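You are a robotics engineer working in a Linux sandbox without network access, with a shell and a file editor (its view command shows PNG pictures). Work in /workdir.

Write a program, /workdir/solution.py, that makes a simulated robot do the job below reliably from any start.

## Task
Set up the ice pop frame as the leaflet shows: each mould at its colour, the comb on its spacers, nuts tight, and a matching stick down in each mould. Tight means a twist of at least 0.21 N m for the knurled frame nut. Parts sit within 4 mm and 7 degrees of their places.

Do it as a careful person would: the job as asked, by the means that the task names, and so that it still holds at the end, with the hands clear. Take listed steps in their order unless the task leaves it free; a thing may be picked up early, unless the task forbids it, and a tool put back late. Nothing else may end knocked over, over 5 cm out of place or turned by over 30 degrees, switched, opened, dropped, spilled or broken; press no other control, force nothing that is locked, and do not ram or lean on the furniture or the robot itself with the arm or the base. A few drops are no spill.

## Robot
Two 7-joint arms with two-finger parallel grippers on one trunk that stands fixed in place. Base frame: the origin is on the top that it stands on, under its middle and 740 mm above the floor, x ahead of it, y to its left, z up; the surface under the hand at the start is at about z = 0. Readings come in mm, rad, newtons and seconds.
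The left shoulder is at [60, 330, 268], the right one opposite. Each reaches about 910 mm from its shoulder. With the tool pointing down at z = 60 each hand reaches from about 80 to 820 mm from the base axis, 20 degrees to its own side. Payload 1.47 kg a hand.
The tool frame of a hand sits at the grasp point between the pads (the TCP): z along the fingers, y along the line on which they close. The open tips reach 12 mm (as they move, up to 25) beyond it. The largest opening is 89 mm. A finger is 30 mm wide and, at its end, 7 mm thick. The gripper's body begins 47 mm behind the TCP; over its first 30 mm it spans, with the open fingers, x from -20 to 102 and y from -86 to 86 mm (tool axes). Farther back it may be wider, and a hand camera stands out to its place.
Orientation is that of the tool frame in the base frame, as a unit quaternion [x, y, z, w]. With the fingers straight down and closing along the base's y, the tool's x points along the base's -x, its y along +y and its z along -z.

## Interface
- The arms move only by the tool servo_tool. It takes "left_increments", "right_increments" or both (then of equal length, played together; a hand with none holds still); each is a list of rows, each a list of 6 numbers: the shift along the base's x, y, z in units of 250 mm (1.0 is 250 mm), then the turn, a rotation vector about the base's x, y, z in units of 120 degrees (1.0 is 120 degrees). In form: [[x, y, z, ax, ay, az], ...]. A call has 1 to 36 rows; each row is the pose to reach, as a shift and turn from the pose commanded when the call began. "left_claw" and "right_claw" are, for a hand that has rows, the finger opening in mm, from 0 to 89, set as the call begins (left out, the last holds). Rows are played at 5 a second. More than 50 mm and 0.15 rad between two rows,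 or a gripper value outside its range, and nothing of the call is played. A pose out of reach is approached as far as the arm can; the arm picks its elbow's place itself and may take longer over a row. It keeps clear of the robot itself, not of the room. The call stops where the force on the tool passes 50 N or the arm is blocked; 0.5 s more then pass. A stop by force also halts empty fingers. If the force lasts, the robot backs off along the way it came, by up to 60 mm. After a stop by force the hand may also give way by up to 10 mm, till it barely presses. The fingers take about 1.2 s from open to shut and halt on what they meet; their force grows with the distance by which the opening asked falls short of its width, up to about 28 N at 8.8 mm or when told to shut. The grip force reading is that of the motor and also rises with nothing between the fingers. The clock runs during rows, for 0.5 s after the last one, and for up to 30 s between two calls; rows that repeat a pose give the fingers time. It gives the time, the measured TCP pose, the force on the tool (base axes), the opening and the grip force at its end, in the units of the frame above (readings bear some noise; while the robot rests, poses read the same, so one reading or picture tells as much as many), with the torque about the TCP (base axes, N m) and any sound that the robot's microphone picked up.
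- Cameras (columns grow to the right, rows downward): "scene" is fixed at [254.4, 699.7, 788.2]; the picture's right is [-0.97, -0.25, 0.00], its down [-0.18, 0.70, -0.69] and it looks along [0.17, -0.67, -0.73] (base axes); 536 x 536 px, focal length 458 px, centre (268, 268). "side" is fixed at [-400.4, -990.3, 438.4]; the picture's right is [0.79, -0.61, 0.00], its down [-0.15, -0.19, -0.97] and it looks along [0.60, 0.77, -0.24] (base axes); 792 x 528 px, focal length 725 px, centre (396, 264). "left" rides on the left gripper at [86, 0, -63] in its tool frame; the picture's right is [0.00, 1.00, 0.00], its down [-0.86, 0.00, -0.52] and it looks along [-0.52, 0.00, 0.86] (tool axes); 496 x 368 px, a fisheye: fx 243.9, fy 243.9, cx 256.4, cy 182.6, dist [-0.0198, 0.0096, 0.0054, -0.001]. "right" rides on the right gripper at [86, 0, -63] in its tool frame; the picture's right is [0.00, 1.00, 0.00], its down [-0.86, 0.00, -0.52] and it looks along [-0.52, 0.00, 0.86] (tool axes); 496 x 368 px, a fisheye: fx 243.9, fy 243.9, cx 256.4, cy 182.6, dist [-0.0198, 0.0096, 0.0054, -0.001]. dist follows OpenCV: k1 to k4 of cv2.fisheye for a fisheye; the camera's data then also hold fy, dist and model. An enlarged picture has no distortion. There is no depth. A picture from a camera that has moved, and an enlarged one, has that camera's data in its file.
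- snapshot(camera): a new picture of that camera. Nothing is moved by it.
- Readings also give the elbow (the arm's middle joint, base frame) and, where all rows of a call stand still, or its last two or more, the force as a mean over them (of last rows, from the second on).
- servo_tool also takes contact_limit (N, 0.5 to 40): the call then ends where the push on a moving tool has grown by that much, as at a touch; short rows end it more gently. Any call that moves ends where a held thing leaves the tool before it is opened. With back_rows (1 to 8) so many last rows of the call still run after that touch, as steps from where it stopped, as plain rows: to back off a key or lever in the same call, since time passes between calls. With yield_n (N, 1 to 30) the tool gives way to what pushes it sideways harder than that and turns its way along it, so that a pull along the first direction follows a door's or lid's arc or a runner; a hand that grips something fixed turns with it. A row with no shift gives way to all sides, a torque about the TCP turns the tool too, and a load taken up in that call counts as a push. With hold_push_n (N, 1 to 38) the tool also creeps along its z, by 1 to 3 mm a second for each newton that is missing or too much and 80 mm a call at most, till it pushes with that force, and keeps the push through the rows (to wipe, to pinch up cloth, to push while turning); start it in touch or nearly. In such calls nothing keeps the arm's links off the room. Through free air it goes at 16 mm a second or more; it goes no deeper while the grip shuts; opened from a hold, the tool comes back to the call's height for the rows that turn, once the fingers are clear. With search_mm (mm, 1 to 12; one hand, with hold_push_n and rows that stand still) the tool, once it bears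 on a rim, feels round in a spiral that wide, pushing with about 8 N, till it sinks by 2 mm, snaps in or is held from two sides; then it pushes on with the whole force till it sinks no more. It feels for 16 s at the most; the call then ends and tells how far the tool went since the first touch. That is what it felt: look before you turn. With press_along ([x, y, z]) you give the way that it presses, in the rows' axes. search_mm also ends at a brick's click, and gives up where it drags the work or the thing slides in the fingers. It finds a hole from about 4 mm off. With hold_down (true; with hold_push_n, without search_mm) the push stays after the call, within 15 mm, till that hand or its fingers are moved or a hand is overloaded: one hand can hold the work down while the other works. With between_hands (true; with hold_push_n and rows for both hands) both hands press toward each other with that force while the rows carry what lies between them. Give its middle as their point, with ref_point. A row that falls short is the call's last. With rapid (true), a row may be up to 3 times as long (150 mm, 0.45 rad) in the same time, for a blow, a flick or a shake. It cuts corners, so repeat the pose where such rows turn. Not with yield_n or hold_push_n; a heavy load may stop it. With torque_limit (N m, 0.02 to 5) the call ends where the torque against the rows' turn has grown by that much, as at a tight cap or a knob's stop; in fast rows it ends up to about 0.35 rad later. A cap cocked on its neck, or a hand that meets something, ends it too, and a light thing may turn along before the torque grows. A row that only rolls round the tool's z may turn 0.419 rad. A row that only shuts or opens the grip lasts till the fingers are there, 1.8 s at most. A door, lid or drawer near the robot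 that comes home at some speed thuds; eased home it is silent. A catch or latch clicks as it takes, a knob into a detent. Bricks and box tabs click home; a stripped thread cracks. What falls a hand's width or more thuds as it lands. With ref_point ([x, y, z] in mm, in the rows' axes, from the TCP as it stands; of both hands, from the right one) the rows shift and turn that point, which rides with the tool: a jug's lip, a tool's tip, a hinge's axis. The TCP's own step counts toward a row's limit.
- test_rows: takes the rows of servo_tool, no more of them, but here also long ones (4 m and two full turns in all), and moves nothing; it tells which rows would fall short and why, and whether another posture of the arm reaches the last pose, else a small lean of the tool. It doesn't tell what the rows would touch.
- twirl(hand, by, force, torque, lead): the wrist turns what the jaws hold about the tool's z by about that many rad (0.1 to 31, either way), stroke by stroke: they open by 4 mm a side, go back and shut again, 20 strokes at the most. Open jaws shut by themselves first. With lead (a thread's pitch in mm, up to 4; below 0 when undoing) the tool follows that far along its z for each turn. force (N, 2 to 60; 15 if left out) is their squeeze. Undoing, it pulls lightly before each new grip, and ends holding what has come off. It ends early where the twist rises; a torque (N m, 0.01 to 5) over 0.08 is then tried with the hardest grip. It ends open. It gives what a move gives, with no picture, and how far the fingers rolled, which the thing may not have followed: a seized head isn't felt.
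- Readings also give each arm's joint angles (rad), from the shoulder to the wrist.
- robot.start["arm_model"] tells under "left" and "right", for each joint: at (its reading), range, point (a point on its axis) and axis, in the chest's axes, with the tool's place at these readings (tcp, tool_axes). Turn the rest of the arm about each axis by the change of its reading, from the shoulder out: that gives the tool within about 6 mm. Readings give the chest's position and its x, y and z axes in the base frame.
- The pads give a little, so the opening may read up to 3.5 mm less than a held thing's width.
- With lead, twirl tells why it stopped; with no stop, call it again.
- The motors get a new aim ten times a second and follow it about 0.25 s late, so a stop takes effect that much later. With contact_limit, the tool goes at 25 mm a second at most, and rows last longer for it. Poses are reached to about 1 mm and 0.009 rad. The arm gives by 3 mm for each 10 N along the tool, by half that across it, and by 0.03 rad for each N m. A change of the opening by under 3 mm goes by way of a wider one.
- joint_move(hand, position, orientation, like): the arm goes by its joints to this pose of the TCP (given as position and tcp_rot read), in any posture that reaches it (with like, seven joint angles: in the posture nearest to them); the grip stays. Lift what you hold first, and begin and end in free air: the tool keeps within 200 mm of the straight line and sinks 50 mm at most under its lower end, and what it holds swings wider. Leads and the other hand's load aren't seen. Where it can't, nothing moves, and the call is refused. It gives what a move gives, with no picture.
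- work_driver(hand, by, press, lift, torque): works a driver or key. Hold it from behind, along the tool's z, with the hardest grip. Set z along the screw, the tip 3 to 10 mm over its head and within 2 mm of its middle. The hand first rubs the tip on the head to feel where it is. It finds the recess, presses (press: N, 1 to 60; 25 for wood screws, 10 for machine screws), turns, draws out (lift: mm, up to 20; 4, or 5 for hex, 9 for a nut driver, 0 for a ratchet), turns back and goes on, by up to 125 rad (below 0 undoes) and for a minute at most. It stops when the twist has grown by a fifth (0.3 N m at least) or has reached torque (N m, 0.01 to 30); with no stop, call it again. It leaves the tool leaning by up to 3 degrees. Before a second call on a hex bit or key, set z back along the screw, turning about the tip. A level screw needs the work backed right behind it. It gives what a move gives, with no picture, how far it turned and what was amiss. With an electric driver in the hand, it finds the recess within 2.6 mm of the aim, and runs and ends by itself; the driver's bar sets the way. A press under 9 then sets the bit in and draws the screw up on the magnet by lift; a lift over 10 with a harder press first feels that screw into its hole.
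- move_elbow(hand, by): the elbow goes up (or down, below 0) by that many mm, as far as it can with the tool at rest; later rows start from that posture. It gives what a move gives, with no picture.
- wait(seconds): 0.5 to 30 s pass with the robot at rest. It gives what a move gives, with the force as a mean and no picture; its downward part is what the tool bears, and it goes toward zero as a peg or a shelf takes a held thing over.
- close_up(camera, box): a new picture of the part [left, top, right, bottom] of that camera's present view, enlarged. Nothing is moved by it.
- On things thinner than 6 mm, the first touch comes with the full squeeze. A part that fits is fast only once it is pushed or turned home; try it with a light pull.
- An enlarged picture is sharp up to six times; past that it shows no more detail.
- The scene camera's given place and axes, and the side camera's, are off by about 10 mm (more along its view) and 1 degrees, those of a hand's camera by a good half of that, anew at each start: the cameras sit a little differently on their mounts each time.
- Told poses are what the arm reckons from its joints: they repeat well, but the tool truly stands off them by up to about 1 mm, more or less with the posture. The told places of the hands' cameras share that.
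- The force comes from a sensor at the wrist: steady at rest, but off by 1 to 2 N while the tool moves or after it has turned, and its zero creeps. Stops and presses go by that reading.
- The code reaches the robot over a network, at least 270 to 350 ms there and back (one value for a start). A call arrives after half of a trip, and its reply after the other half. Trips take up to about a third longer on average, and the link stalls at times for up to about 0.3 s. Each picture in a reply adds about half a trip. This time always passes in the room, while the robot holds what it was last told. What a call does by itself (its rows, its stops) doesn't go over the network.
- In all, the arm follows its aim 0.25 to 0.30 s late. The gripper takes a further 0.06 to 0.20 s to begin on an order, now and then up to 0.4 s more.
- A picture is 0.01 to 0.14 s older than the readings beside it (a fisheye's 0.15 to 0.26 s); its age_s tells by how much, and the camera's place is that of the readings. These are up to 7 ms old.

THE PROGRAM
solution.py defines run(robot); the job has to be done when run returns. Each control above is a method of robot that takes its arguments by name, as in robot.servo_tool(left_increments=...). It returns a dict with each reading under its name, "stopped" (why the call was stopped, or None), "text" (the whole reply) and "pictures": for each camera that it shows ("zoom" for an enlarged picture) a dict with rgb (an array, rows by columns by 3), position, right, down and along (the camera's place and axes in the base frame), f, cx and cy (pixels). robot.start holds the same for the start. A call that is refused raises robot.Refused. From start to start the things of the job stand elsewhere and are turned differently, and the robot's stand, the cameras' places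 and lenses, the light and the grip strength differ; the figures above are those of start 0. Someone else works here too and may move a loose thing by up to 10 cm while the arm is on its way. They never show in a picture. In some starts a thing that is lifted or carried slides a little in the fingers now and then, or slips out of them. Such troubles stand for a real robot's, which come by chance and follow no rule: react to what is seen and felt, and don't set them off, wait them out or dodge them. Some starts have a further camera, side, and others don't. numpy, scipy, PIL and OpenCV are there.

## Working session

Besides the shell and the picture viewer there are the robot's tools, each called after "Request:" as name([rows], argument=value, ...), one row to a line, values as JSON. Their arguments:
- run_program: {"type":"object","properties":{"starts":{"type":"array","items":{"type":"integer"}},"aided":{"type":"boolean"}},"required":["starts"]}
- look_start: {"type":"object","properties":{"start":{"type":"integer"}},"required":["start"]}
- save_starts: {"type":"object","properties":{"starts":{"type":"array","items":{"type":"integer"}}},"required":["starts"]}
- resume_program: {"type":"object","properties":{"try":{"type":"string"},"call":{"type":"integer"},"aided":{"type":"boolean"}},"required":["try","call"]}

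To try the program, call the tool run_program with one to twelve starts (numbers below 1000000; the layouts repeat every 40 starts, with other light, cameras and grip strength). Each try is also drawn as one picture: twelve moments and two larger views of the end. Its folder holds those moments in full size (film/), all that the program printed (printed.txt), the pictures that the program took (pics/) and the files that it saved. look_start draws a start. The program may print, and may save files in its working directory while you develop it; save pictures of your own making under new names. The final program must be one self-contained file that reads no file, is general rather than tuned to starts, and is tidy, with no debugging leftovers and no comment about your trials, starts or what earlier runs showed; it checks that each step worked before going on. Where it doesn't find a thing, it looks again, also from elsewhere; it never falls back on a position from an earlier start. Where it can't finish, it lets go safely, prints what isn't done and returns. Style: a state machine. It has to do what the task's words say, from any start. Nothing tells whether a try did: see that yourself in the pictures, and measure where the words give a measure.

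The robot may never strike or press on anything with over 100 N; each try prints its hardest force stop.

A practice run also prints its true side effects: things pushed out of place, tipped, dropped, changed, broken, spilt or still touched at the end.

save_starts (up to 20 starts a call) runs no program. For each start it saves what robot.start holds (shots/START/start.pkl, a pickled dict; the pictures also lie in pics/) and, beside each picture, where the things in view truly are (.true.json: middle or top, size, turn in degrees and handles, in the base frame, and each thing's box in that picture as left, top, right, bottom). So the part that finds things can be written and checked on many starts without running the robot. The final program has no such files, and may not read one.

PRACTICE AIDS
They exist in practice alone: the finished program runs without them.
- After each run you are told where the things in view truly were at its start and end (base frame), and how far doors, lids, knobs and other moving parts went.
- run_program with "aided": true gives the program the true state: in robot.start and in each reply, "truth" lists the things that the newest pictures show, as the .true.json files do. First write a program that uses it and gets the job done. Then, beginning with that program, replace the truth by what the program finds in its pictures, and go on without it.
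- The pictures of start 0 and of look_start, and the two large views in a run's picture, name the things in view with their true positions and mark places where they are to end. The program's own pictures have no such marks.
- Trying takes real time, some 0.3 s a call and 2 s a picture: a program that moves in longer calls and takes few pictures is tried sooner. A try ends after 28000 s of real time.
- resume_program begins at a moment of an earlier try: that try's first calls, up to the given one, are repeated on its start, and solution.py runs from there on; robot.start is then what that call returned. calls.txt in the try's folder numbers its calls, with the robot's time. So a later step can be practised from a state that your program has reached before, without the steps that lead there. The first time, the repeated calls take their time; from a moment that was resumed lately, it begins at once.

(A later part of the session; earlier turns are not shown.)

```bash
cd /workdir && cat src/e_arm.py src/f_motion.py src/g_cell.py
```

```text
# ---------------------------------------------------------------- the arms' kinematics

class Linkage:
    """One arm's joints: where they put the tool and the links, and which angles reach a pose."""

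    def __init__(self, model, chest):
        self.told = np.array(model["at"])
        self.low, self.high = np.array(model["range"]).T
        self.points = apply(chest, model["point"])
        self.axes = unit(np.array(model["axis"]) @ chest[:3, :3].T)
        self.tool = shift(apply(chest, model["tcp"]))
        self.tool[:3, :3] = Rotation.from_matrix(chest[:3, :3] @ np.array(model["tool_axes"]).T).as_matrix()
        self.cross = np.array([np.cross(np.eye(3), axis) for axis in self.axes])
        self.shoulder = self.points[0]
        self.sense = np.sign(self.axes[0, 2])

    def forward(self, joints):
        """The tool's pose, and a point on and the direction of each joint's axis."""
        change = (joints - self.told)[:, None, None]
        steps = np.tile(np.eye(4), (7, 1, 1))
        steps[:, :3, :3] += np.sin(change) * self.cross + (1 - np.cos(change)) * self.cross @ self.cross
        steps[:, :3, 3] = self.points - np.einsum("kij,kj->ki", steps[:, :3, :3], self.points)
        links = np.array(list(itertools.accumulate(steps, np.matmul)))
        points = np.einsum("kij,kj->ki", links[:, :3, :3], self.points) + links[:, :3, 3]
        return links[-1] @ self.tool, points, np.einsum("kij,kj->ki", links[:, :3, :3], self.axes)

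    def follow(self, joints, pose, swivel=1.0):
        """The angles that reach this pose by the least change, or None. Without swivel the elbow keeps its side."""
        share = np.array([1, 1, swivel, 1, 1, 1, 1])
        for _ in range(25):
            tool, points, axes = self.forward(joints)
            error = np.r_[(pose[:3, 3] - tool[:3, 3]) / 300, cv2.Rodrigues(pose[:3, :3] @ tool[:3, :3].T)[0][:, 0]]
            if np.abs(error).max() < 1e-3:
                inside = np.all((joints > self.low + 0.04) & (joints < self.high - 0.04))
                return joints if inside and norm(points[4] - points[1]) < 643 else None
            rates = np.r_[np.cross(axes, tool[:3, 3] - points).T / 300, axes.T] * share
            step = share * (rates.T @ np.linalg.solve(rates @ rates.T + 5e-4 * np.eye(6), error))
            joints = joints + step * min(1, 0.5 / np.abs(step).max())
        return None

    def posture(self, pose):
        """The angles for this pose with the elbow straight up, or None."""
        out = apply(pose, [0, 0, -247]) - self.shoulder
        if not 140 < norm(out) < 725:
            return None
        far = norm(out[:2])
        shoulder, elbow = np.interp(far, [190, 400, 720], [-1.1, 0, 1.1]), np.interp(far, [190, 400, 720], [3, 2.4, 0.8])
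        joints = np.array([self.sense * heading(out), shoulder, 0, elbow, 0, np.pi - shoulder - elbow, 0])
        rest = self.forward(joints)[0][:3, :3].T @ pose[:3, :3]
        joints[6] = self.sense * np.arctan2(rest[1, 0] - rest[0, 1], rest[0, 0] + rest[1, 1])
        joints = self.follow(joints, pose, swivel=0.0)
        return joints if joints is not None and np.all(np.abs(joints[4:]) < [2.2, 2.45, 2.85]) else None

    def balls(self, joints):
        """Balls that cover the moving links, from the upper arm to the wrist."""
        _, p, a = self.forward(joints)
        _, side, up, elbow, out, wrist, _ = a * self.sense
        return np.array([[*centre, radius] for centre, radius in [
            (p[1] + 70 * side, 55), (p[1] + 70 * up + 70 * side, 52), (p[1] + 135 * up + 45 * side, 58),
            (p[1] + 190 * up, 52), (p[2] - 50 * up - 45 * elbow, 58), (p[3], 52), (p[3] - 72 * elbow, 55),
            (p[4] - 290 * out - 60 * elbow, 55), (p[4] - 235 * out - 25 * elbow, 55), (p[4] - 180 * out, 48),
            (p[4] - 125 * out - 35 * wrist, 48), (p[4] - 65 * out - 65 * wrist, 42), (p[4] - 60 * wrist, 45),
            (p[4], 48)]])

    def column(self):
        return np.array([[*self.shoulder[:2], z, max(50, 66 - z / 9)] for z in range(0, 280, 30)])


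# ---------------------------------------------------------------- moving

CAMERA = shift([86, 0, -63]) @ turn(Y * -31.1 * DEG) @ turn(Z * np.pi / 2)
STAND_BALLS = np.array([[-10, 0, 25, 58], [-10, 0, 70, 52], [-85, 0, 85, 40]]
                       + [[-22 - 0.135 * z, 0, z, 27] for z in range(120, 1000, 30)])
OPEN = 89.0


class Trouble(Exception):
    """A step did not go as planned."""


class NoWay(Trouble):
    """An arm can't get to a pose."""


def pointing_down(yaw, pitch=0.0):
    """The tool's axes with its x, the camera's side, toward yaw. Pitch lifts that side."""
    return turn(Z * yaw) @ turn(X * np.pi) @ turn(Y * pitch)


def between(start, goal, step=45.0):
    """Poses along the straight way from start to goal, at most a row apart."""
    move, rotation = goal[:3, 3] - start[:3, 3], turn_between(start, goal)
    count = int(max(norm(move) / step, norm(rotation) / 0.14)) + 1
    return [shift(move * k / count) @ about(start[:3, 3], rotation * k / count) @ start for k in range(1, count + 1)]


def ball_gaps(balls, others):
    return (distance.cdist(balls[:, :3], others[:, :3]) - others[:, 3]).min(1) - balls[:, 3]


class Space:
    """The boxes of some bodies, and some balls, that are to be kept clear of."""

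    def __init__(self, bodies, balls):
        boxes = [(inverse(body.pose @ pose), half, corner) for body in bodies for pose, half, corner in body.shape.boxes]
        boxes.append((shift(Z * 500), np.array([5000, 5000, 500]), 0))
        self.backs, self.halves, self.corners = map(np.array, zip(*boxes))
        self.balls = balls

    def box_gaps(self, points, which):
        backs, corners = self.backs[which], self.corners[which][:, None]
        out = np.abs(points @ backs[:, :3, :3].transpose(0, 2, 1) + backs[:, None, :3, 3]) - self.halves[which][:, None]
        x, y, z = out[..., 0] + corners, out[..., 1] + corners, out[..., 2]
        side = np.hypot(np.maximum(x, 0), np.maximum(y, 0)) + np.minimum(np.maximum(x, y), 0) - corners
        return np.hypot(np.maximum(side, 0), np.maximum(z, 0)) + np.minimum(np.maximum(side, z), 0)

    def gap(self, balls, enough=30.0):
        """How far these balls are from the nearest thing, up to what is enough."""
        middle = balls[:, :3].mean(0, keepdims=True)
        spread = np.max(norm(balls[:, :3] - middle) + balls[:, 3])
        near = self.box_gaps(middle, slice(None))[:, 0] < spread + enough
        to_boxes = (self.box_gaps(balls[:, :3], near) - balls[:, 3]).min(initial=enough)
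        return min(to_boxes, ball_gaps(balls, self.balls).min())


class Arm:
    """One arm with its hand and camera."""

    def __init__(self, cell, hand):
        self.cell, self.hand = cell, hand
        chest = shift(cell.readings["chest position"])
        chest[:3, :3] = np.transpose(cell.readings["chest axes"])
        self.linkage = Linkage(cell.readings["arm_model"][hand], chest)
        self.lens = cell.readings["pictures"][hand]
        self.mount = Mount()
        self.load = self.load_in_tool = None

    def reading(self, name):
        return np.array(self.cell.readings[f"{self.hand}_{name}"], float)

    @property
    def pose(self):
        pose = shift(self.reading("position"))
        pose[:3, :3] = Rotation.from_quat(self.reading("tcp_rot")).as_matrix()
        return pose

    @property
    def joints(self):
        return self.reading("joint angles")

    @property
    def opening(self):
        return float(np.clip(self.reading("gripper_width"), 0, OPEN))

    @property
    def other(self):
        return next(arm for arm in self.cell.arms if arm is not self)

    def carried_balls(self):
        """Balls for the hand and its load, in the tool frame."""
        load = [move_balls(self.load_in_tool, shape_balls(self.load.shape))] if self.load else []
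        return np.vstack([hand_balls(self.opening)] + load)

    def balls(self, joints):
        return np.vstack([self.linkage.balls(joints), move_balls(self.linkage.forward(joints)[0], self.carried_balls())])

    def gap(self, space, joints, carried):
        """How far the arm, with these balls at its tool, is from the room and from its own upper links."""
        links, carried = self.linkage.balls(joints), move_balls(self.linkage.forward(joints)[0], carried)
        folded = min(ball_gaps(carried, links[:9]).min() - 15, 200 * (2.62 - joints[5]))
        return min(space.gap(carried), space.gap(links[3:], 40) - 10, folded)

    def swing(self, pose):
        """The bearing of the wrist from the shoulder, and the heading of the camera's side, for a pose."""
        bearing = heading(pose[:3, 3] - 250 * pose[:3, 2] - self.linkage.shoulder)
        return np.array([bearing, bearing + wrap(heading(pose[:3, 1]) + np.pi / 2 - bearing)])

    def effort(self, goal, start=None):
        """About how many seconds a move to this pose takes; more where the arm would reach backward."""
        start = self.pose if start is None else start
        swing = self.swing(goal)
        seconds = max(*np.abs(swing - self.swing(start)) * [2.2, 1.5], norm(goal[:3, 3] - start[:3, 3]) / 200)
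        return seconds + 6 * max(0, abs(swing[0]) - 1.4)

    def picture(self, point=None, width=None, slope=1.0):
        """A view that is so many mm wide about a point, or else a wide one whose borders lie at that slope."""
        size, f = np.array(self.lens["rgb"].shape[1::-1]), self.lens["f"]
        centre = np.array([self.lens["cx"], 0.0])
        if point is not None:
            local = apply(inverse(self.pose @ CAMERA @ self.mount.pose), point)
            centre += [0, self.lens["cy"]] + f * np.arctan2(norm(local[:2]), local[2]) * unit(local[:2])
            slope = min(slope, width / 2 / norm(local))
        half = min(f * np.arctan(np.sqrt(2) * slope) / np.sqrt(2), size[1] / 2)
        centre = np.clip(centre, half, size - half)
        reply = self.cell.call("close_up", camera=self.hand, box=[int(v) for v in (*(centre - half), *(centre + half))])
        hand = [Body(shape, self.pose @ pose) for shape in (FINGER, KNUCKLE) for pose in finger_poses(self.opening)]
        balls = np.vstack([self.linkage.balls(self.joints), self.other.balls(self.other.joints), STAND_BALLS[9:]])
        trunk = [Body(STAND, np.eye(4))] + [Body(COLUMN, flat(*arm.linkage.shoulder[:2], 0)) for arm in self.cell.arms]
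        return View(reply["pictures"]["zoom"], self.mount, hand + [Body(PALM, self.pose)] + trunk, balls)

    def rows(self, poses):
        start = self.pose
        rows = [[*(pose[:3, 3] - start[:3, 3]) / 250, *turn_between(start, pose) / (120 * DEG)] for pose in poses]
        return {f"{self.hand}_increments": np.array(rows).tolist()}

    def one_call(self, poses):
        """As many of these poses as one call can take."""
        start = self.pose
        return list(itertools.takewhile(lambda pose: norm(turn_between(start, pose)) < 3.0, poses[:34]))

    def play(self, poses, claw=None, **options):
        """Takes the tool through these poses. Returns why it was stopped, or None."""
        if claw is not None:
            options[f"{self.hand}_claw"] = float(claw)
        return self.cell.call("servo_tool", **self.rows(poses), **options)["stopped"]

    def confirm(self, poses):
        verdict = self.cell.call("test_rows", **self.rows(poses))["text"]
        if "fall short" in verdict:
            raise NoWay(verdict)

    def move(self, poses, claw=None):
        """Plays poses through free air, and makes sure that the last one was reached."""
        stopped = self.play(poses, claw)
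        if stopped or norm(self.pose[:3, 3] - poses[-1][:3, 3]) > 8 or norm(turn_between(self.pose, poses[-1])) > 0.06:
            raise Trouble(stopped or f"the {self.hand} hand fell short")

    def raised(self, joints, z):
        """The angles with the tool at height z, drawn in or let out as far as the arm's reach needs."""
        pose = self.linkage.forward(joints)[0]
        out = unit((pose[:3, 3] - self.linkage.shoulder) * [1, 1, 0])
        for stretch in (0, -50, 50, -130):
            angles = self.linkage.follow(joints, shift(Z * (z - pose[2, 3]) + out * stretch) @ pose, swivel=0.0)
            if angles is not None:
                return angles
        return joints

    def stations(self, knots):
        """Joint angles along straight lines between these knots, half a row apart, with a rest at each knot."""
        path = []
        for start, end in zip(knots, knots[1:]):
            poses = [self.linkage.forward(joints)[0] for joints in np.linspace(start, end, 9)]
            rows = np.cumsum([0] + [max(norm(b[:3, 3] - a[:3, 3]) / 42, norm(turn_between(a, b)) / 0.128, 1e-6)
                                    for a, b in zip(poses, poses[1:])])
            if rows[-1] > 0.03:
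                shares = np.interp(np.linspace(0, rows[-1], 2 * int(rows[-1]) + 3), rows, np.linspace(0, 1, 9))
                path += [start + share * (end - start) for share in shares[1:]] + [end, end]
        return path[:-2] or [knots[-1]] * 2

    def route(self, end, space):
        """The best way to these joint angles: straight, or up, over and down, or by way of a folded posture."""
        start, carried = self.joints, self.carried_balls()
        least = min(4, *[self.gap(space, joints, carried) for joints in (start, end)]) - 0.7
        top = max(self.linkage.forward(joints)[0][2, 3] for joints in (start, end))
        best, best_cost = None, np.inf
        for fold, rise in itertools.product((None, (-0.5, 2.3), (0.1, 1.5), (-0.1, 2.6)), (None, 0, 35, 80, 140, 220)):
            if fold and best:
                break
            knots = [start, end] if rise is None else [start, *[self.raised(q, top + rise) for q in (start, end)], end]
            if fold:
                folded = np.array([0, fold[0], 0, fold[1], 0, np.pi - sum(fold), 0])
                knots[len(knots) // 2:len(knots) // 2] = [folded + q * [1, 0, 0, 0, 0, 0, 1] for q in (start, end)]
            path = self.stations(knots)
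            cost = len(path)
            for joints in path:
                gap = self.gap(space, joints, carried) if cost < best_cost else -np.inf
                cost += np.square(max(0, 26 - gap) / 7) if gap > least else np.inf
            if cost < best_cost:
                best, best_cost = path, cost
        return best

    def drive(self, path, goal, claw=None, onward=()):
        """Follows a route. Where the elbow would stray too far from it, the arm first takes the planned posture."""
        rows = [(joints, self.linkage.forward(joints)[0]) for joints in path[1:-1:2]] + [(path[-1], goal)]
        space = self.cell.space(self.load, balls=self.other.balls(self.other.joints))
        while rows:
            usable = max(1, self.rows_in_posture(space, rows))
            poses = self.one_call([pose for _, pose in rows[:usable]])
            if len(poses) > 3:
                self.confirm(poses)
            self.move(poses, claw)
            planned, rows = rows[len(poses) - 1][0], rows[len(poses):]
            ahead = rows[:6] or [(self.linkage.follow(planned, pose, swivel=0.0), pose) for pose in onward]
            if self.rows_in_posture(space, ahead) < len(ahead):
                self.cell.call("joint_move", hand=self.hand, position=poses[-1][:3, 3].tolist(), like=planned.tolist(),
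                               orientation=Rotation.from_matrix(poses[-1][:3, :3]).as_quat().tolist())
        if onward:
            self.confirm(onward)

    def rows_in_posture(self, space, rows):
        """How many of these rows the arm can take with its links close enough to the planned ones."""
        joints = self.joints
        for count, (planned, pose) in enumerate(rows):
            joints = self.linkage.follow(joints, pose)
            if joints is None or planned is None:
                return count
            links = self.linkage.balls(joints)[3:]
            off = norm(links - self.linkage.balls(planned)[3:]).max()
            if off > 230 or (off > 30 and space.gap(links) < 22):
                return count
        return len(rows)

    def travel(self, goal, claw=None, onward=()):
        """Goes to a pose in free air, from which the onward poses can be reached. The other arm makes way."""
        end = self.linkage.posture(goal)
        path = None if end is None else self.route(end, self.cell.space(self.load))
        if not path:
            raise NoWay(f"no free way for the {self.hand} arm")
        postures = path[::-2] + [self.linkage.follow(end, pose) for pose in onward]
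        self.other.make_way(np.vstack([self.balls(joints) for joints in postures if joints is not None]))
        self.drive(path, goal, claw, onward)

    def make_way(self, swept):
        """Parks the arm clear of these balls, and well away from the work, unless it is clear already."""
        if ball_gaps(self.balls(self.joints)[3:], swept).min() > 45:
            return
        space = self.cell.space(self.load, balls=self.other.balls(self.other.joints))
        postures = [np.array([bearing, shoulder, 0, elbow, 0, np.pi - shoulder - elbow, np.clip(self.joints[6], -2.5, 2.5)])
                    for bearing in np.arange(-160, 161, 20) * DEG
                    for shoulder, elbow in ((-0.5, 2.35), (0.0, 1.9), (0.3, 1.2))]
        work = swept[:, :3].mean(0)
        postures.sort(key=lambda q: np.abs(q - self.joints).max() - norm(self.linkage.forward(q)[0][:3, 3] - work) / 280)
        for needed, joints in itertools.product((100, 45), postures):
            if (self.gap(space, joints, self.carried_balls()) > 15
                    and ball_gaps(self.balls(joints)[3:], swept).min() > needed and (path := self.route(joints, space))):
                self.drive(path, self.linkage.forward(joints)[0])
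                return
        raise NoWay(f"the {self.hand} arm can't make way")


# ---------------------------------------------------------------- the robot and what it knows of the room

class Cell:
    """The robot, and the things that it has found."""

    def __init__(self, robot):
        self.robot = robot
        self.readings = dict(robot.start)
        self.arms = [Arm(self, hand) for hand in HANDS]
        self.trunk = np.vstack([STAND_BALLS] + [arm.linkage.column() for arm in self.arms])
        self.table = self.frame = None
        self.things = []

    def call(self, name, **arguments):
        try:
            reply = getattr(self.robot, name)(**arguments)
        except self.robot.Refused as refusal:
            raise Trouble(f"{name} was refused: {refusal}") from None
        self.readings.update(reply)
        for arm in self.arms:
            if arm.load:
                arm.load.pose = arm.pose @ arm.load_in_tool
        return reply

    def space(self, *left_out, balls=np.zeros((0, 4))):
        bodies = [body for body in self.things + [self.table] if body and body not in left_out]
        return Space(bodies, np.vstack([self.trunk, balls]) + [0, 0, 0, 12])

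    def parts(self, kind=None, colour=None):
        return [thing for thing in self.things
                if isinstance(thing, Part) and kind in (None, thing.kind) and colour in (None, thing.colour)]

    @property
    def riders(self):
        """The parts that sit in the frame."""
        return [part for part in self.parts() if part.seat]

    def table_points(self):
        steps = [np.linspace(-side / 2 + 50, side / 2 - 50, int(side / 70)) for side in TABLE_SIZE]
        points = apply(self.table.pose, [[x, y, 15] for x, y in itertools.product(*steps)])
        return points[distance.cdist(points, [arm.linkage.shoulder for arm in self.arms]).min(1) < 850]

    def go_to_see(self, points, far, earlier=(), arms=None, pitches=(28,)):
        """Takes a camera to where it adds most to the earlier views of these points. Returns its arm."""
        points, options = np.array(points, float), []
        sights = [(unit(view.eye - points), view.holds(view.project(points)), view.shows(points, self.things), view)
                  for view in earlier]
        aims = points[::max(1, len(points) // 25)]
        for arm, aim, yaw, pitch in itertools.product(arms or self.arms, aims, np.arange(0, 360, 30) * DEG, pitches):
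            camera = pointing_down(yaw, pitch * DEG) @ CAMERA
            camera[:3, 3] = aim - far * camera[:3, 2]
            local = apply(inverse(camera), points)
            worth = 1.0 * np.all(np.abs(local[:, :2] / local[:, 2:] + [0, 0.3]) < [0.9, 0.55], axis=1)
            for ray, in_field, shown, view in sights:
                alike = np.exp(12 * (np.sum(unit(camera[:3, 3] - points) * ray, axis=1) - 1))
                worth *= (1 - 0.45 * shown) * (1 - 0.7 * alike * in_field)
                if view.mount is arm.mount:
                    worth *= 1 - 0.2 * max(0, view.told[:3, 0] @ camera[:3, 0]) ** 2
            tool = camera @ inverse(CAMERA)
            effort = arm.effort(tool)
            crowded = ball_gaps(move_balls(tool, PALM_BALLS), arm.other.linkage.balls(arm.other.joints)).min() < 120
            options.append((worth.sum() / (7 + effort + 3 * crowded), arm, tool))
        space = self.space(*[arm.load for arm in self.arms])
        for _, arm, tool in sorted(options, key=lambda option: -option[0]):
            joints = arm.linkage.posture(tool)
            if joints is not None and arm.gap(space, joints, arm.carried_balls()) > 25:
                with contextlib.suppress(NoWay):
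                    arm.travel(tool)
                    return arm
        raise NoWay("no camera can get a view of it")
```

```bash
cd /workdir && cat src/h_lookout.py src/i_grasp.py; cat exp/logtail.py exp/survey.py build.py
```

```text
# ---------------------------------------------------------------- looking

SEEN = 0.55


class Lookout:
    """Keeps the cell's knowledge of the things up to date."""

    def __init__(self, cell):
        self.cell = cell

    def look(self, points, far, views, arms=None, pitches=(28,), width=None):
        """Adds the most telling new view of these points to the views."""
        arm = self.cell.go_to_see(points, far, views, arms, pitches)
        views.append(arm.picture(np.mean(points, axis=0), width) if width else arm.picture())

    def first_looks(self):
        """Lifts each hand where it is and tips its camera down, to find the table and with it the wall."""
        cell, views = self.cell, []
        balls = np.vstack([arm.balls(arm.linkage.told) for arm in cell.arms] + [cell.trunk[:3]])
        for arm in sorted(cell.arms, key=lambda arm: -arm.pose[2, 3]):
            goal = arm.pose @ about(Z * -200, Y * (25 * DEG - np.arcsin(arm.pose[2, 0])))
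            goal[2, 3] = 400
            arm.move(between(arm.pose, goal))
            views.append(arm.picture(slope=1.4))
        fixed = [View(picture, Mount(), (), balls) for name, picture in cell.robot.start["pictures"].items()
                 if name not in HANDS]
        cell.table = find_table(views + fixed, [arm.linkage.shoulder for arm in cell.arms])
        return views

    def survey(self):
        """Finds how the cameras sit on the hands, and every thing on the table. Returns the labels' colours."""
        cell, views = self.cell, self.first_looks()
        mounts = [Freedom(arm.mount, (4, 4, 10, 0.7, 0.7, 0.7), np.eye(4)) for arm in cell.arms]
        for count in (7, 2, 2, 2):
            for _ in range(count):
                self.look(cell.table_points(), 470, views)
            comb = find_part(views, COMBS, "blue", Ground(cell.table.pose, TABLE_SIZE, 5.0), [], 0)
            if comb:
                fit(views, [Freedom(comb, ON_TABLE)], [], (12, 8, 5, 3), True, mounts)
                cell.frame = find_fixture(views, FRAME, cell.table, [comb])
            if cell.frame:
                break
        else:
            raise Trouble("the frame or the comb wasn't found")
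        cell.things = [cell.frame, comb]
        fit(views, [Freedom(thing, ON_TABLE) for thing in cell.things], cell.things, (4, 3, 2, 2), mounts=mounts)
        comb.refit(views, cell.things)
        self.find_missing(views)
        near = self.calibrate(views, mounts)
        self.search(views + near)
        return self.read_labels(views + near)

    def calibrate(self, views, mounts):
        """Fits both camera mounts closely, to near views of the frame and of their own fingers."""
        cell, near = self.cell, []
        for arm in cell.arms:
            own = []
            with contextlib.suppress(NoWay):
                for pitches in ((0,), (25, -15), (0,)):
                    self.look(apply(cell.frame.pose, [[x, 0, PLATE_TOP] for x in SLOTS]), 230, own, [arm], pitches)
            near += own
        fingers = [Freedom(Body(FINGER, body.pose, only_in=view), (0.2, 0.2, 0.2, 0, 0, 0))
                   for view in near for body in view.robot_bodies if body.shape is FINGER]
        free = [Freedom(body, ON_TABLE) for body in [cell.frame] + cell.parts(COMBS)]
        fit(views + near, free, cell.things, (6, 4, 3), mounts=mounts)
        fit(views + near, free + fingers, cell.things, (3, 2, 2), mounts=mounts)
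        if support(near, cell.frame, cell.things)[0] < SEEN:
            raise Trouble("the frame isn't where it was")
        return near

    def read_labels(self, views):
        """Turns the known frame so that its labels are on its -y side, and returns their colours."""
        frame = self.cell.frame
        patch = np.array([[x, -47, z] for x in np.linspace(-17, 17, 6) for z in (58, 62, 72, 76)])
        for _ in range(6):
            readings = []
            for pose in (frame.pose, frame.pose @ turn(Z * np.pi)):
                votes = np.zeros((len(SLOTS), len(COLOURS)))
                for view, (k, x) in itertools.product(views, enumerate(SLOTS)):
                    points = apply(pose, patch + X * x)
                    if unit(view.eye - points[0]) @ pose[:3, 1] < -0.2:
                        shown = view.shows(points, [thing for thing in self.cell.things if thing is not frame])
                        columns, rows = np.int32(np.rint(view.project(points[shown]))).T
                        votes[k] += np.bincount(view.colours[rows, columns], minlength=len(COLOURS))
                readings.append((votes[:, [COLOURS.index(colour) for colour in FLAVOURS]], pose))
            votes, frame.pose = max(readings, key=lambda reading: reading[0].sum())
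            labels = [FLAVOURS[k] for k in votes.argmax(1)]
            if sorted(labels) == sorted(2 * FLAVOURS) and np.all(votes.max(1) > 8 + 0.6 * votes.sum(1)):
                return labels
            sides = [[x, y, 66] for x in SLOTS for y in (-49, 49)]
            self.look(apply(frame.pose, sides), 300, views, pitches=(-15,))
        raise Trouble("the frame's labels can't be read")

    def missing(self):
        shapes = [thing.shape for thing in self.cell.things]
        return ([shape for shape in FIXTURES if shape not in shapes],
                [(kind, colour) for kind, colour, count in PARTS for _ in range(count - len(self.cell.parts(kind, colour)))])

    def find_missing(self, views):
        """Adds to the known things whichever of the missing ones these views show."""
        cell = self.cell
        fixtures, parts = self.missing()
        for shape in fixtures:
            cell.things += filter(None, [find_fixture(views, shape, cell.table, cell.things)])
        ground = Ground(cell.table.pose, TABLE_SIZE, 5.0)
        for kind, colour in parts:
            cell.things += filter(None, [find_part(views, kind, colour, ground, cell.things)])

    def search(self, views):
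        """Looks over the table from more and more places, as long as a part is missing."""
        for far in (400, 330, 330, 330, 280):
            self.find_missing(views)
            if not self.missing()[1]:
                return
            for _ in range(3):
                self.look(self.cell.table_points(), far, views)
        self.find_missing(views)

    def rescan(self, point):
        """Looks anew around a point, forgets what is no longer where it was, and finds it again."""
        cell, views = self.cell, []
        for _ in range(3):
            self.look(circle(200, 20, point[:2], 6).tolist() + [point], 370, views)
        self.follow_frame(views)
        for thing in sorted(cell.things, key=lambda thing: isinstance(thing, Part)):
            if thing is cell.frame or any(arm.load is thing for arm in cell.arms):
                continue
            if self.doubts(views, thing) or (isinstance(thing, Part) and not thing.seat and norm(thing.bulk - point) < 15):
                cell.things.remove(thing)
        self.search(views)

    def doubts(self, views, thing):
        """Whether these views should show a good deal of a thing, and don't."""
        others = self.cell.things
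        share, tried = support(views, thing, others, within=2.5)
        if tried < 0.12 * len(thing.shape.points):
            return False
        return share < 0.5 or (thing.colour not in (None, "white") and colour_share(views, thing, others) < 0.35)

    def check_around(self, view, point):
        for thing in self.cell.things:
            near = norm(thing.middle - point) < thing.shape.radius + 70
            if near and not any(arm.load is thing for arm in self.cell.arms) and self.doubts([view], thing):
                raise Trouble(f"something has changed around {np.round(thing.middle)}")

    def fit_frame(self, views, span=8.0):
        """Fits the frame, with what sits in it. Returns whether these views bear it out."""
        cell, frame = self.cell, self.cell.frame
        group = [frame] + cell.riders
        before, start = [thing.pose for thing in group], frame.pose
        for reach in (0, span):
            if reach:
                slide(views, frame, cell.things, reach)
                for rider in group[1:]:
                    rider.pose = frame.pose @ inverse(start) @ rider.pose
            fit(views, [Freedom(frame, (4, 4, 0, 0, 0, 2), riders=group[1:])], cell.things, (6, 3, 2))
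            shares, counts = np.array([support(views, thing, cell.things, within=0.8) for thing in group]).T
            if shares @ counts >= SEEN * counts.sum():
                return True
            for thing, pose in zip(group, before):
                thing.pose = pose
        return False

    def follow_frame(self, views):
        """Finds the frame again if it has been moved, and takes what sits in it along."""
        cell, frame = self.cell, self.cell.frame
        for _ in range(4):
            if self.fit_frame(views):
                return
            for _ in range(2):
                self.look(apply(frame.pose, oblong(450, 200, 40)), 420, views)
            found = find_fixture(views, FRAME, cell.table, [], least_share=0.3)
            if found:
                half_turn = turn(Z * np.pi * (found.pose[:3, 0] @ frame.pose[:3, 0] < 0))
                change = found.pose @ half_turn @ inverse(frame.pose)
                for thing in [frame] + cell.riders:
                    thing.pose = change @ thing.pose
        raise Trouble("the frame wasn't found again")

    def fit_load(self, arm, view):
        """Finds how the load sits between the fingers, where it can slide along the pads and turn on them."""
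        part, others, start = arm.load, self.cell.things, arm.load.pose
        pads = shift(apply(start, Z * part.kind.grip_height) - arm.pose[:3, 3]) @ arm.pose
        results = []
        for angle, span in ((0, 0), (0, 16), (7, 16), (-7, 16), (15, 16), (-15, 16), (25, 16), (-25, 16)):
            part.pose = about(pads[:3, 3], pads[:3, 1] * angle * DEG) @ start
            if span:
                slide([view], part, others, span, (pads[:3, 0], pads[:3, 2]))
            fit([view], [Freedom(part, (3, 0.5, 3, 0.3, 4, 0.3), pads)], others, (10, 6, 3, 2, 2))
            results.append((support([view], part, others, within=0.3)[0], part.pose))
            if results[-1][0] > 0.75:
                break
        share, part.pose = max(results, key=lambda pair: pair[0])
        if share < 0.45:
            part.pose = start
            raise Trouble(f"the {part} isn't seen in the fingers")
        arm.load_in_tool = inverse(arm.pose) @ part.pose


# ---------------------------------------------------------------- planning grips

class Grip:
    """One way for an arm to hold a part of some kind: the tool's pose in the part's frame."""

    def __init__(self, arm, kind, yaw, pitch, depth, play):
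        self.arm, self.pitch = arm, pitch
        self.width = kind.widths[yaw]
        self.opening = self.width + 2 * play
        self.in_part = (shift(Z * kind.grip_height) @ pointing_down(yaw * DEG, pitch * DEG)
                        @ shift(Z * (depth - tip_reach(self.width))))
        self.standoff = kind.shape.high[2] - kind.grip_height + depth + 28 + 15 * abs(np.sin(pitch * DEG))
        self.cost = (4 * kind.depths.index(depth) + 2 * (self.width < max(kind.widths.values())) + 5 * (play < 5)
                     + 6 * (kind is COMBS and pitch != 0))

    def backed_off(self, pose):
        return pose @ shift(-Z * self.standoff)


class Transfer:
    """A plan to take a part by a grip and set it down at a goal, which is its seat or a place on the way."""

    def __init__(self, part, grip, goal, cost):
        self.part, self.grip, self.goal, self.cost = part, grip, goal, cost
        self.arm = grip.arm
        self.seat = None


def lean_cost(pose):
    lean = np.pi - tilt_of(pose)
    return 5 * lean + 5 * lean ** 2 if lean < 75 * DEG else np.inf


class GripPlanner:
    """Weighs the ways of taking one part and setting it down."""

    def __init__(self, cell, part, *left_out):
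        self.cell, self.part = cell, part
        self.space = cell.space(part, *left_out)
        self.known = {}

    def tightness(self, grip, pose):
        """A cost for how little room the arm has at this pose and on its way out; endless where it has none."""
        key = grip.arm.hand, grip.opening, np.round(pose, 2).astype(np.float32).__add__(0).tobytes()
            self.known[key] = self.weigh(grip, pose)

    def weigh(self, grip, pose):
        arm, balls = grip.arm, np.vstack([hand_balls(grip.opening), hand_balls(grip.width)[:-len(PALM_BALLS)]])
        if any(self.space.gap(move_balls(pose @ shift(-Z * back), balls), 5) < 1 for back in (0, 12, 25)):
            return np.inf
        postures = [arm.linkage.posture(place) for place in (shift(Z * 8) @ pose, grip.backed_off(pose), pose)]
        if any(joints is None for joints in postures):
            return np.inf
        gap = min(arm.gap(self.space, joints, balls) for joints in postures[:2])
        to_trunk = ball_gaps(move_balls(pose, balls), self.cell.trunk).min()
        return np.square(max(0, 9 - gap) / 2) + max(0, 30 - to_trunk) / 2 if gap > 1 else np.inf

    def grips(self, upright_only):
        kind = self.part.kind
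        pitches = [0] if upright_only else [p for p in range(-150, 151, 10) if abs(abs(p) - tilt_of(self.part.pose) / DEG) < 75]
        return [Grip(arm, kind, *choice) for arm in self.cell.arms
                for choice in itertools.product(kind.widths, pitches, kind.depths, (7, 3.5))]

    def best_goal(self, grip, pick, goals, limit=np.inf, shunned=()):
        """The cheapest of these goals (each a cost and a pose) for a part that is held by this grip."""
        options = [(cost + lean_cost(goal @ grip.in_part), goal) for cost, goal in goals]
        options = [(cost + 0.4 * grip.arm.effort(goal @ grip.in_part, pick), goal) for cost, goal in options if cost < limit]
        best = limit, None
        for cost, goal in sorted(options, key=lambda option: option[0]):
            if cost >= best[0]:
                break
            cost += self.tightness(grip, goal @ grip.in_part) + shun_cost(grip.arm, goal @ grip.in_part, shunned)
            best = min(best, (cost, goal), key=lambda option: option[0])
        return best

    def plan(self, goals, shunned=(), upright_only=False):
        """The cheapest transfer to one of these goals, or None."""
        picks = [(grip, self.part.pose @ grip.in_part) for grip in self.grips(upright_only)]
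        options = [(grip.cost + lean_cost(pick), lean_cost(goals[0][1] @ grip.in_part), grip, pick) for grip, pick in picks]
        options = [(cost + 0.4 * grip.arm.effort(pick), later, grip, pick)
                   for cost, later, grip, pick in options if cost + later < np.inf]
        best, limit = None, np.inf
        for cost, later, grip, pick in sorted(options, key=lambda option: option[0] + option[1]):
            if cost + later >= limit - 0.5:
                break
            cost += self.tightness(grip, pick) + shun_cost(grip.arm, pick, shunned)
            if cost + later < limit:
                rest, goal = self.best_goal(grip, pick, goals, limit - cost, shunned)
                if goal is not None:
                    limit = cost + rest
                    best = Transfer(self.part, grip, goal, limit)
        return best

    def free_places(self, toward, rest=np.eye(4)):
        """Goals on open parts of the table, from where the arm nearest to a point can take the part on to it."""
        cell, part = self.cell, self.part
        steps = [np.arange(90 - side / 2, side / 2 - 90, 20.0) for side in TABLE_SIZE]
        points = apply(cell.table.pose, [[x, y, 3] for x, y in itertools.product(*steps)])
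        room = np.minimum(self.space.box_gaps(points, slice(-1)).min(0), ball_gaps(np.c_[points, 0 * points[:, 0]], self.space.balls) - 40)
        shoulder = min((arm.linkage.shoulder for arm in cell.arms),
                       key=lambda at: norm(at - toward) - 3 * min(self.space.box_gaps(at[None], slice(None)).min(), 250))
        reach = norm((points - shoulder)[:, :2])
        costs = (np.square(np.maximum(0, 85 - room) / 12) + np.square(np.maximum(0, np.abs(reach - 420) - 130) / 20)
                 + (norm(points - part.middle) + norm(points - toward)) / 200)
        costs[room < 38] = np.inf
        lying = shift(-apply(rest, part.shape.middle) * [1, 1, 0] - Z * apply(rest, part.shape.corners)[:, 2].min()) @ rest
        goals = []
        while costs.min() < np.inf and len(goals) < 120:
            point = points[costs.argmin()]
            goals += [(costs.min(), flat(*point[:2], yaw * DEG) @ lying) for yaw in range(0, 360, 30)]
            costs[norm(points - point) < 90] = np.inf
        return [(cost - goals[0][0], goal) for cost, goal in goals]


def shun_cost(arm, pose, shunned):
    """A cost for each time that this arm has failed near this pose."""
    return 25 * sum(arm is other and norm(pose[:3, 3] - at[:3, 3]) < 25 and norm(turn_between(pose, at)) < 0.3
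                    for other, at in shunned)


# ======== dev only
import pickle, time, traceback
class Logged:
    def __init__(s, robot):
        s.r, s.start, s.Refused, s.n, s.t = robot, robot.start, robot.Refused, 0, 0
        s.f = open('log.pkl', 'wb'); s.txt = open('notes.txt', 'w'); s.put('start', {}, robot.start); globals()['LOG'] = s
    def put(s, name, k, r):
        if isinstance(r, dict):
            s.t = r.get('t', s.t)
            r = dict(r, pictures={c: {a: b for a, b in p.items() if a != 'rgb'} for c, p in r.get('pictures', {}).items()})
        pickle.dump((s.n, name, k, r), s.f); s.f.flush()
    def note(s, *a): print('%3d %5.0f' % (s.n, s.t), *a, file=s.txt, flush=True)
    def __getattr__(s, name):
        def f(**k):
            s.n += 1
            try: r = getattr(s.r, name)(**k)
            except s.r.Refused as e: s.put(name, k, str(e)); s.note('REFUSED', name, e); raise
            s.put(name, k, r)
            if r.get('stopped'): s.note('stopped', name, r['stopped'][:230])
            return r
        return f
def run(robot):
    robot=Logged(robot);c=Cell(robot)
    V,F=c.first_looks();c.table=find_table(V+F,[a.linkage.shoulder for a in c.arms]);P=c.table_points()
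    print(c.table.pose[:2,3],round(heading(c.table.pose[:3,0])/DEG))
    for k in range(7):
        try: a=c.go_to_see(P,470,V);V.append(a.picture())
        except Trouble as e: print(e)
import glob,sys
src=''.join(open(f).read() for f in sorted(glob.glob('/workdir/src/*.py')))
for a in sys.argv[1:]: src+=open(f'/workdir/exp/{a}.py').read()
compile(src,'solution.py','exec');open('/workdir/solution.py','w').write(src);print(len(src.splitlines()),'lines')
```

```bash
cd /workdir && cat dev.py fake.py d9.py lay.py mont.py
```

```text
import numpy as np,cv2,pickle,glob
from mont import mont
def load(*parts):
    g={}
    for f in sorted(glob.glob('/workdir/src/*.py')):
        if (not parts and not f.split('/')[-1].startswith('z')) or f.split('/')[-1][0] in parts: exec(compile(open(f).read(),f,'exec'),g)
    return g
def overlay(g,view,bodies,others=(),up=2,crop=None,reach=3):
    im=cv2.resize(np.uint8(np.clip(view.rgb,0,255)),None,fx=up,fy=up,interpolation=cv2.INTER_CUBIC);allp=[]
    for b in bodies:
        t=g['Trace'](view,b,others,reach)
        if not len(t.index): continue
        o,c=t.edges();allp.append(t.pixels)
        for p,oo,cc in zip(t.pixels,o,c):
            cv2.circle(im,tuple(np.int32(((p+.5)*up-.5)*16)),14,(0,255,0) if cc>0 and abs(oo)<1.2 else (255,0,0),-1,cv2.LINE_AA,4)
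    if crop and allp:
        P=np.vstack(allp)*up;c=(P.min(0)+P.max(0))/2;r=np.ptp(P,axis=0).max()/2*1.2+8
        im=cv2.warpAffine(im,np.array([[1,0,r-c[0]],[0,1,r-c[1]]])*crop/(2*r),(crop,crop))
    return im
def show(T): 
    from scipy.spatial.transform import Rotation
    return '(%.1f %.1f %.1f | %.2f %.2f %.2f)'%(*T[:3,3],*Rotation.from_matrix(T[:3,:3]).as_euler('xyz',degrees=True))
def pinhole(P,f=230):
    K=np.array([[P['f'],0,P['cx']-.5],[0,P['f'],P['cy']-.5],[0,0,1]]);N=np.array([[f,0,247.5],[0,f,199.5],[0,0,1.]])
    return dict(P,rgb=cv2.fisheye.undistortImage(P['rgb'],K,np.array(P['dist'],float),Knew=N,new_size=(496,400)),f=f,cx=248,cy=200)
def readlog(run):
    from PIL import Image
    out=[];f=open(f'{run}/log.pkl','rb')
    while True:
        try: n,name,k,r=pickle.load(f)
        except Exception: break
        out.append((n,name,k,r))
    return out
_zoom={}
def withrgb(run,n,r):
    from PIL import Image
    if run not in _zoom: _zoom[run]=dict(zip([e[0] for e in readlog(run) if e[1]=='close_up' and not isinstance(e[3],str)],sorted(int(f.split('/')[-1].split('_')[0]) for f in glob.glob(f'{run}/pics/*_zoom.png'))))
    n=_zoom[run].get(n,n)
    return dict(r,pictures={c:dict(p,rgb=np.array(Image.open(f'{run}/pics/{n:03d}_{c}.png').convert('RGB'))) for c,p in r.get('pictures',{}).items()})
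def views_of(g,run,upto=10**9,frm=0):
    L=readlog(run)
    class Stub:
        class Refused(Exception): pass
        start=withrgb(run,0,L[0][3])
        def close_up(s,**k): return s.next
    r=Stub();c=g['Cell'](r);V=[]
    for n,name,k,rep in L[1:]:
        if n>upto: break
        if isinstance(rep,str): continue
        if name=='close_up':
            if n<frm: continue
            r.next=withrgb(run,n,rep);a=c.arms[k['camera']=='right'];v=a.picture();v.n=n;v.arm=a;v.tool=a.pose;v.opening=a.opening;V.append(v)
        else: c.readings.update(rep)
    return c,V
def truth_error(g,s,p):
    from lay import things
    name={'mould':'pop mould','stick':'pop stick','comb':'comb','spacer':'spacer','nut':'nut'}[p.kind.name]
    T=[t for t in things(s%40) if name in t['name'] and (p.colour in t['name'] or p.colour in('white','blue'))]
    if not T: return '%s %s t%.0f'%(p.kind.name,p.middle.round(),g['tilt_of'](p.pose)*57.3),0
    t=min(T,key=lambda t:np.linalg.norm(t['centre']-p.middle));d=p.middle-t['centre'];dy=(g['heading'](p.pose[:3,0])*57.3-t['yaw']+90)%180-90 if not p.kind.is_round and t['tilt']<30 else 0;dt=g['tilt_of'](p.pose)*57.3-t['tilt']
    return '%s %s d%s y%.0f t%.0f/%.0f'%(p,np.int32(t['centre']),d.round(1),dy,dt+t['tilt'],t['tilt']),max(np.linalg.norm(d),abs(dy)/(6 if p.kind.name=='stick' else 2),abs(dt)/2)
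# kinematic stand-in for the robot (dev only)
import numpy as np,pickle
from scipy.spatial.transform import Rotation
class Fake:
    class Refused(Exception): pass
    def __init__(s,g,n):
        s.g=g;s.start=pickle.load(open(f'/workdir/shots/{n}/start.pkl','rb'));s.r={k:v for k,v in s.start.items() if k!='pictures'};s.log=[]
        s.L={h:g['Linkage'](s.start['arm_model'][h],g['shift'](s.start['chest position'])) for h in('left','right')}
    def pose(s,h):
        T=s.g['shift'](s.r[h+'_position']);T[:3,:3]=Rotation.from_quat(s.r[h+'_tcp_rot']).as_matrix();return T
    def put(s,h,T,q): s.r[h+'_position']=T[:3,3].copy();s.r[h+'_tcp_rot']=Rotation.from_matrix(T[:3,:3]).as_quat();s.r[h+'_joint angles']=q
    def out(s,n,dt,**k): s.r['t']+=dt;s.log.append(n);return dict(s.r,**{'stopped':None,'text':'',**k})
    def servo_tool(s,**k):
        for h in s.L:
            if h+'_increments' in k:
                T0=s.pose(h);rows=np.array(k[h+'_increments']);assert len(rows)<=36
                if h+'_claw' in k: s.r[h+'_gripper_width']=k[h+'_claw']
                for row in rows:
                    T=T0.copy();T[:3,3]+=row[:3]*250;T[:3,:3]=Rotation.from_rotvec(row[3:]*2*np.pi/3).as_matrix()@T0[:3,:3];P=s.pose(h)
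                    if np.linalg.norm(T[:3,3]-P[:3,3])>50 or np.linalg.norm(s.g['turn_between'](P,T))>.15: raise s.Refused('long row')
                    q=s.L[h].follow(np.array(s.r[h+'_joint angles']),T)
                    if q is None: print('  FAKE short',h,np.round(s.r[h+'_joint angles'],2));break
                    s.put(h,T,q)
        return s.out('servo',len(rows)*.2+.9)
    def joint_move(s,hand,position,orientation,like):
        T=s.g['shift'](position);T[:3,:3]=Rotation.from_quat(orientation).as_matrix();s.put(hand,T,np.array(like));return s.out('joint',2.5)
    def close_up(s,camera,box):
        T=s.pose(camera)@s.g['CAMERA']
        return s.out('pic',.5,pictures={'zoom':dict(rgb=np.full((496,496,3),80,np.uint8),position=T[:3,3],right=T[:3,0],down=T[:3,1],along=T[:3,2],f=240,cx=248,cy=248)})
    def test_rows(s,**k): return s.out('test',.4,text='every row is in reach')
from dev import *
import time,sys
g=load();globals().update(g)
for run in sys.argv[1:]:
    s=int(run.split('start')[1]);c,V=views_of(g,run);t=time.time();T=[];Lk=Lookout(c)
    F=[View(p,Mount()) for n,p in c.robot.start['pictures'].items() if n not in HANDS]
    c.table=table=find_table(V[:2]+F,[a.linkage.shoulder for a in c.arms]);G=Ground(table.pose,TABLE_SIZE,5.0)
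    comb=find_part(V,COMBS,'blue',G,[],0)
    M=[Freedom(a.mount,(4,4,10,.7,.7,.7),np.eye(4)) for a in c.arms]
    fit(V,[Freedom(comb,ON_TABLE)],[],(12,8,5,3),True,M)
    K=c.things=[comb];c.frame=find_fixture(V,FRAME,table,K);K.append(c.frame)
    fit(V,[Freedom(b,ON_TABLE) for b in K],K,(4,3,2,2),mounts=M);comb.refit(V,K);Lk.find_missing(V)
    Lk.look=lambda *a,**k:None
    try: lab=''.join(x[0] for x in Lk.read_labels(V))
    except Trouble: lab='-'
    print(s,'t %.1f'%(time.time()-t),lab,'%.0f %.0f'%(heading(c.frame.pose[:3,0])/DEG,heading(comb.pose[:3,0])/DEG),[(k.name,cc) for k,cc in Lk.missing()[1]],[str(b) for b in K if Lk.doubts(V,b)])
    for p in c.parts():
        m,e=truth_error(g,s,p)
        if e>3 or not p.at_rest or (p.kind is NUTS and tilt_of(p.pose)>.1): print('  ',m,p.at_rest)
    for p in c.parts():
        t=time.time();P=GripPlanner(c,p);x=-170 if p.kind.is_round else 0 if p.kind is COMBS else 120
        seat=c.frame.pose@shift([x,0,{MOULDS:10,SPACERS:80,COMBS:102,NUTS:114,STICKS:42.5}[p.kind]])
        goals=[(0,seat@turn(Z*a*DEG)) for a in range(0,360,15 if p.kind.is_round else 360 if p.kind is COMBS else 180)]
        tr=P.plan(goals,upright_only=p.kind is NUTS);how='direct'
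        if not tr: tr=P.plan(P.free_places(seat[:3,3]));how='staged'
        if how!='direct' or tr.cost>6 or time.time()-t>1: print('   ',p,np.int32(p.middle),how,tr and '%s w%d/%d p%d cost %.1f lean %.0f -> %s'%(tr.arm.hand,tr.grip.width,tr.grip.opening,tr.grip.pitch,tr.cost,180-tilt_of(p.pose@tr.grip.in_part)/DEG,np.int32(tr.goal[:3,3])),'%.1fs'%(time.time()-t))
import json,pickle,glob,numpy as np,cv2
def things(s):
    d={}
    for f in glob.glob(f'shots/{s}/pics/*.true.json'):
        for t in json.load(open(f))['things']:
            d[(t['name'],tuple(t.get('centre',t.get('top',[0]))))]=t
    return list(d.values())
if __name__=='__main__':
    names={}
    for k in range(2):
        W=np.full((4*330,5*400,3),255,np.uint8)
        for i in range(20):
            s=k*20+i
            ox,oy=400*(i%5),330*(i//5)
            P=lambda x,y:(int(ox+200-y*.36),int(oy+300-x*.36))
            cv2.putText(W,str(s),(ox+5,oy+20),0,.6,(0,0,0))
            cv2.rectangle(W,(ox,oy),(ox+399,oy+329),(0,0,0))
            for y in(330,-330): cv2.circle(W,P(60,y),22,(0,0,0))
            for t in things(s):
                names.setdefault(t['name'],[]).append((s,t))
                c=t['centre'];sz=t['size'];a=np.radians(t['yaw'])
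                col=(0,0,0)
                for n,cc in dict(orange=(0,128,255),pink=(180,60,255),green=(0,160,0),comb=(255,0,0),nut=(0,200,200)).items():
                    if n in t['name']: col=cc
                sx,sy=sz[:2]
                if t['tilt']>45: sx=sz[2]
                pts=[P(c[0]+u*sx/2*np.cos(a)-v*sy/2*np.sin(a),c[1]+u*sx/2*np.sin(a)+v*sy/2*np.cos(a)) for u,v in((1,1),(1,-1),(-1,-1),(-1,1))]
                cv2.polylines(W,[np.array(pts)],True,col,2 if t['tilt']>45 else 1)
                cv2.line(W,P(*c[:2]),P(c[0]+sx/2*np.cos(a),c[1]+sx/2*np.sin(a)),col)
        cv2.imwrite(f'v/lay{k}.png',W)
    for n,L in names.items():
        C=np.array([t['centre'] for s,t in L]);print(n,len(L),C.min(0),C.max(0),set(tuple(t['size']) for s,t in L),sorted(set(t['tilt'] for s,t in L)),min(t['yaw'] for s,t in L),max(t['yaw'] for s,t in L))
import sys
from PIL import Image
def mont(files,out,cols=3,scale=1.0):
    ims=[Image.open(f).convert('RGB') if isinstance(f,str) else Image.fromarray(f) for f in files]
    ims=[i.resize((int(i.width*scale),int(i.height*scale)),Image.LANCZOS) for i in ims]
    w=max(i.width for i in ims);h=max(i.height for i in ims)
    W=Image.new('RGB',(w*min(cols,len(ims)),h*((len(ims)+cols-1)//cols)))
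    for k,i in enumerate(ims): W.paste(i,(w*(k%cols),h*(k//cols)))
    W.save(out)
if __name__=='__main__': mont(sys.argv[4:],sys.argv[1],int(sys.argv[2]),float(sys.argv[3]))
```

View /workdir/start0/pics/000_scene.png

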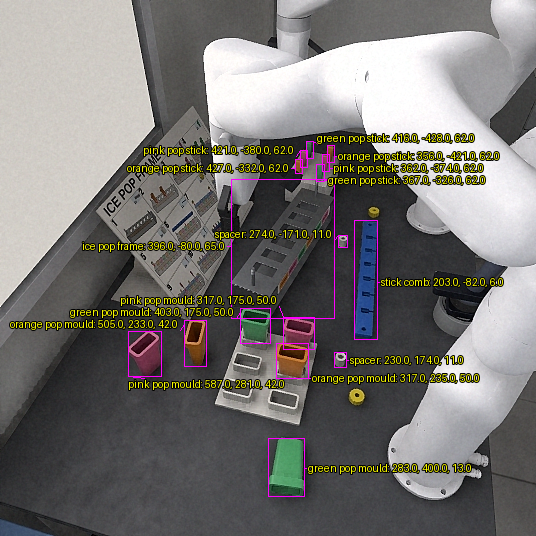

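```bash
cd /workdir && ls v | head -100; ls runs; ls runs/003*/pics | head -40
```

```text
a.png
b.png
lay0.png
lay1.png
m0.png
m1.png
003_start0
004_start0
005_start0
006_start0
007_start0
008_start0
008_start21
008_start39
009_start0
010_start12
010_start33
010_start6
011_start0
012_start15
012_start16
012_start25
012_start3
012_start32
012_start33
000_left.json
000_left.png
000_right.json
000_right.png
000_scene.json
000_scene.png
000_side.json
000_side.png
001_zoom.json
001_zoom.png
002_zoom.json
002_zoom.png
003_zoom.json
003_zoom.png
004_zoom.json
004_zoom.png
005_zoom.json
005_zoom.png
006_zoom.json
006_zoom.png
007_zoom.json
007_zoom.png
008_zoom.json
008_zoom.png
009_zoom.json
009_zoom.png
010_zoom.json
010_zoom.png
011_zoom.json
011_zoom.png
```

```bash
cd /workdir && python3 mont.py v/a.png 4 0.6 runs/003_start0/pics/0*_zoom.png
```

```text
(no output)
```

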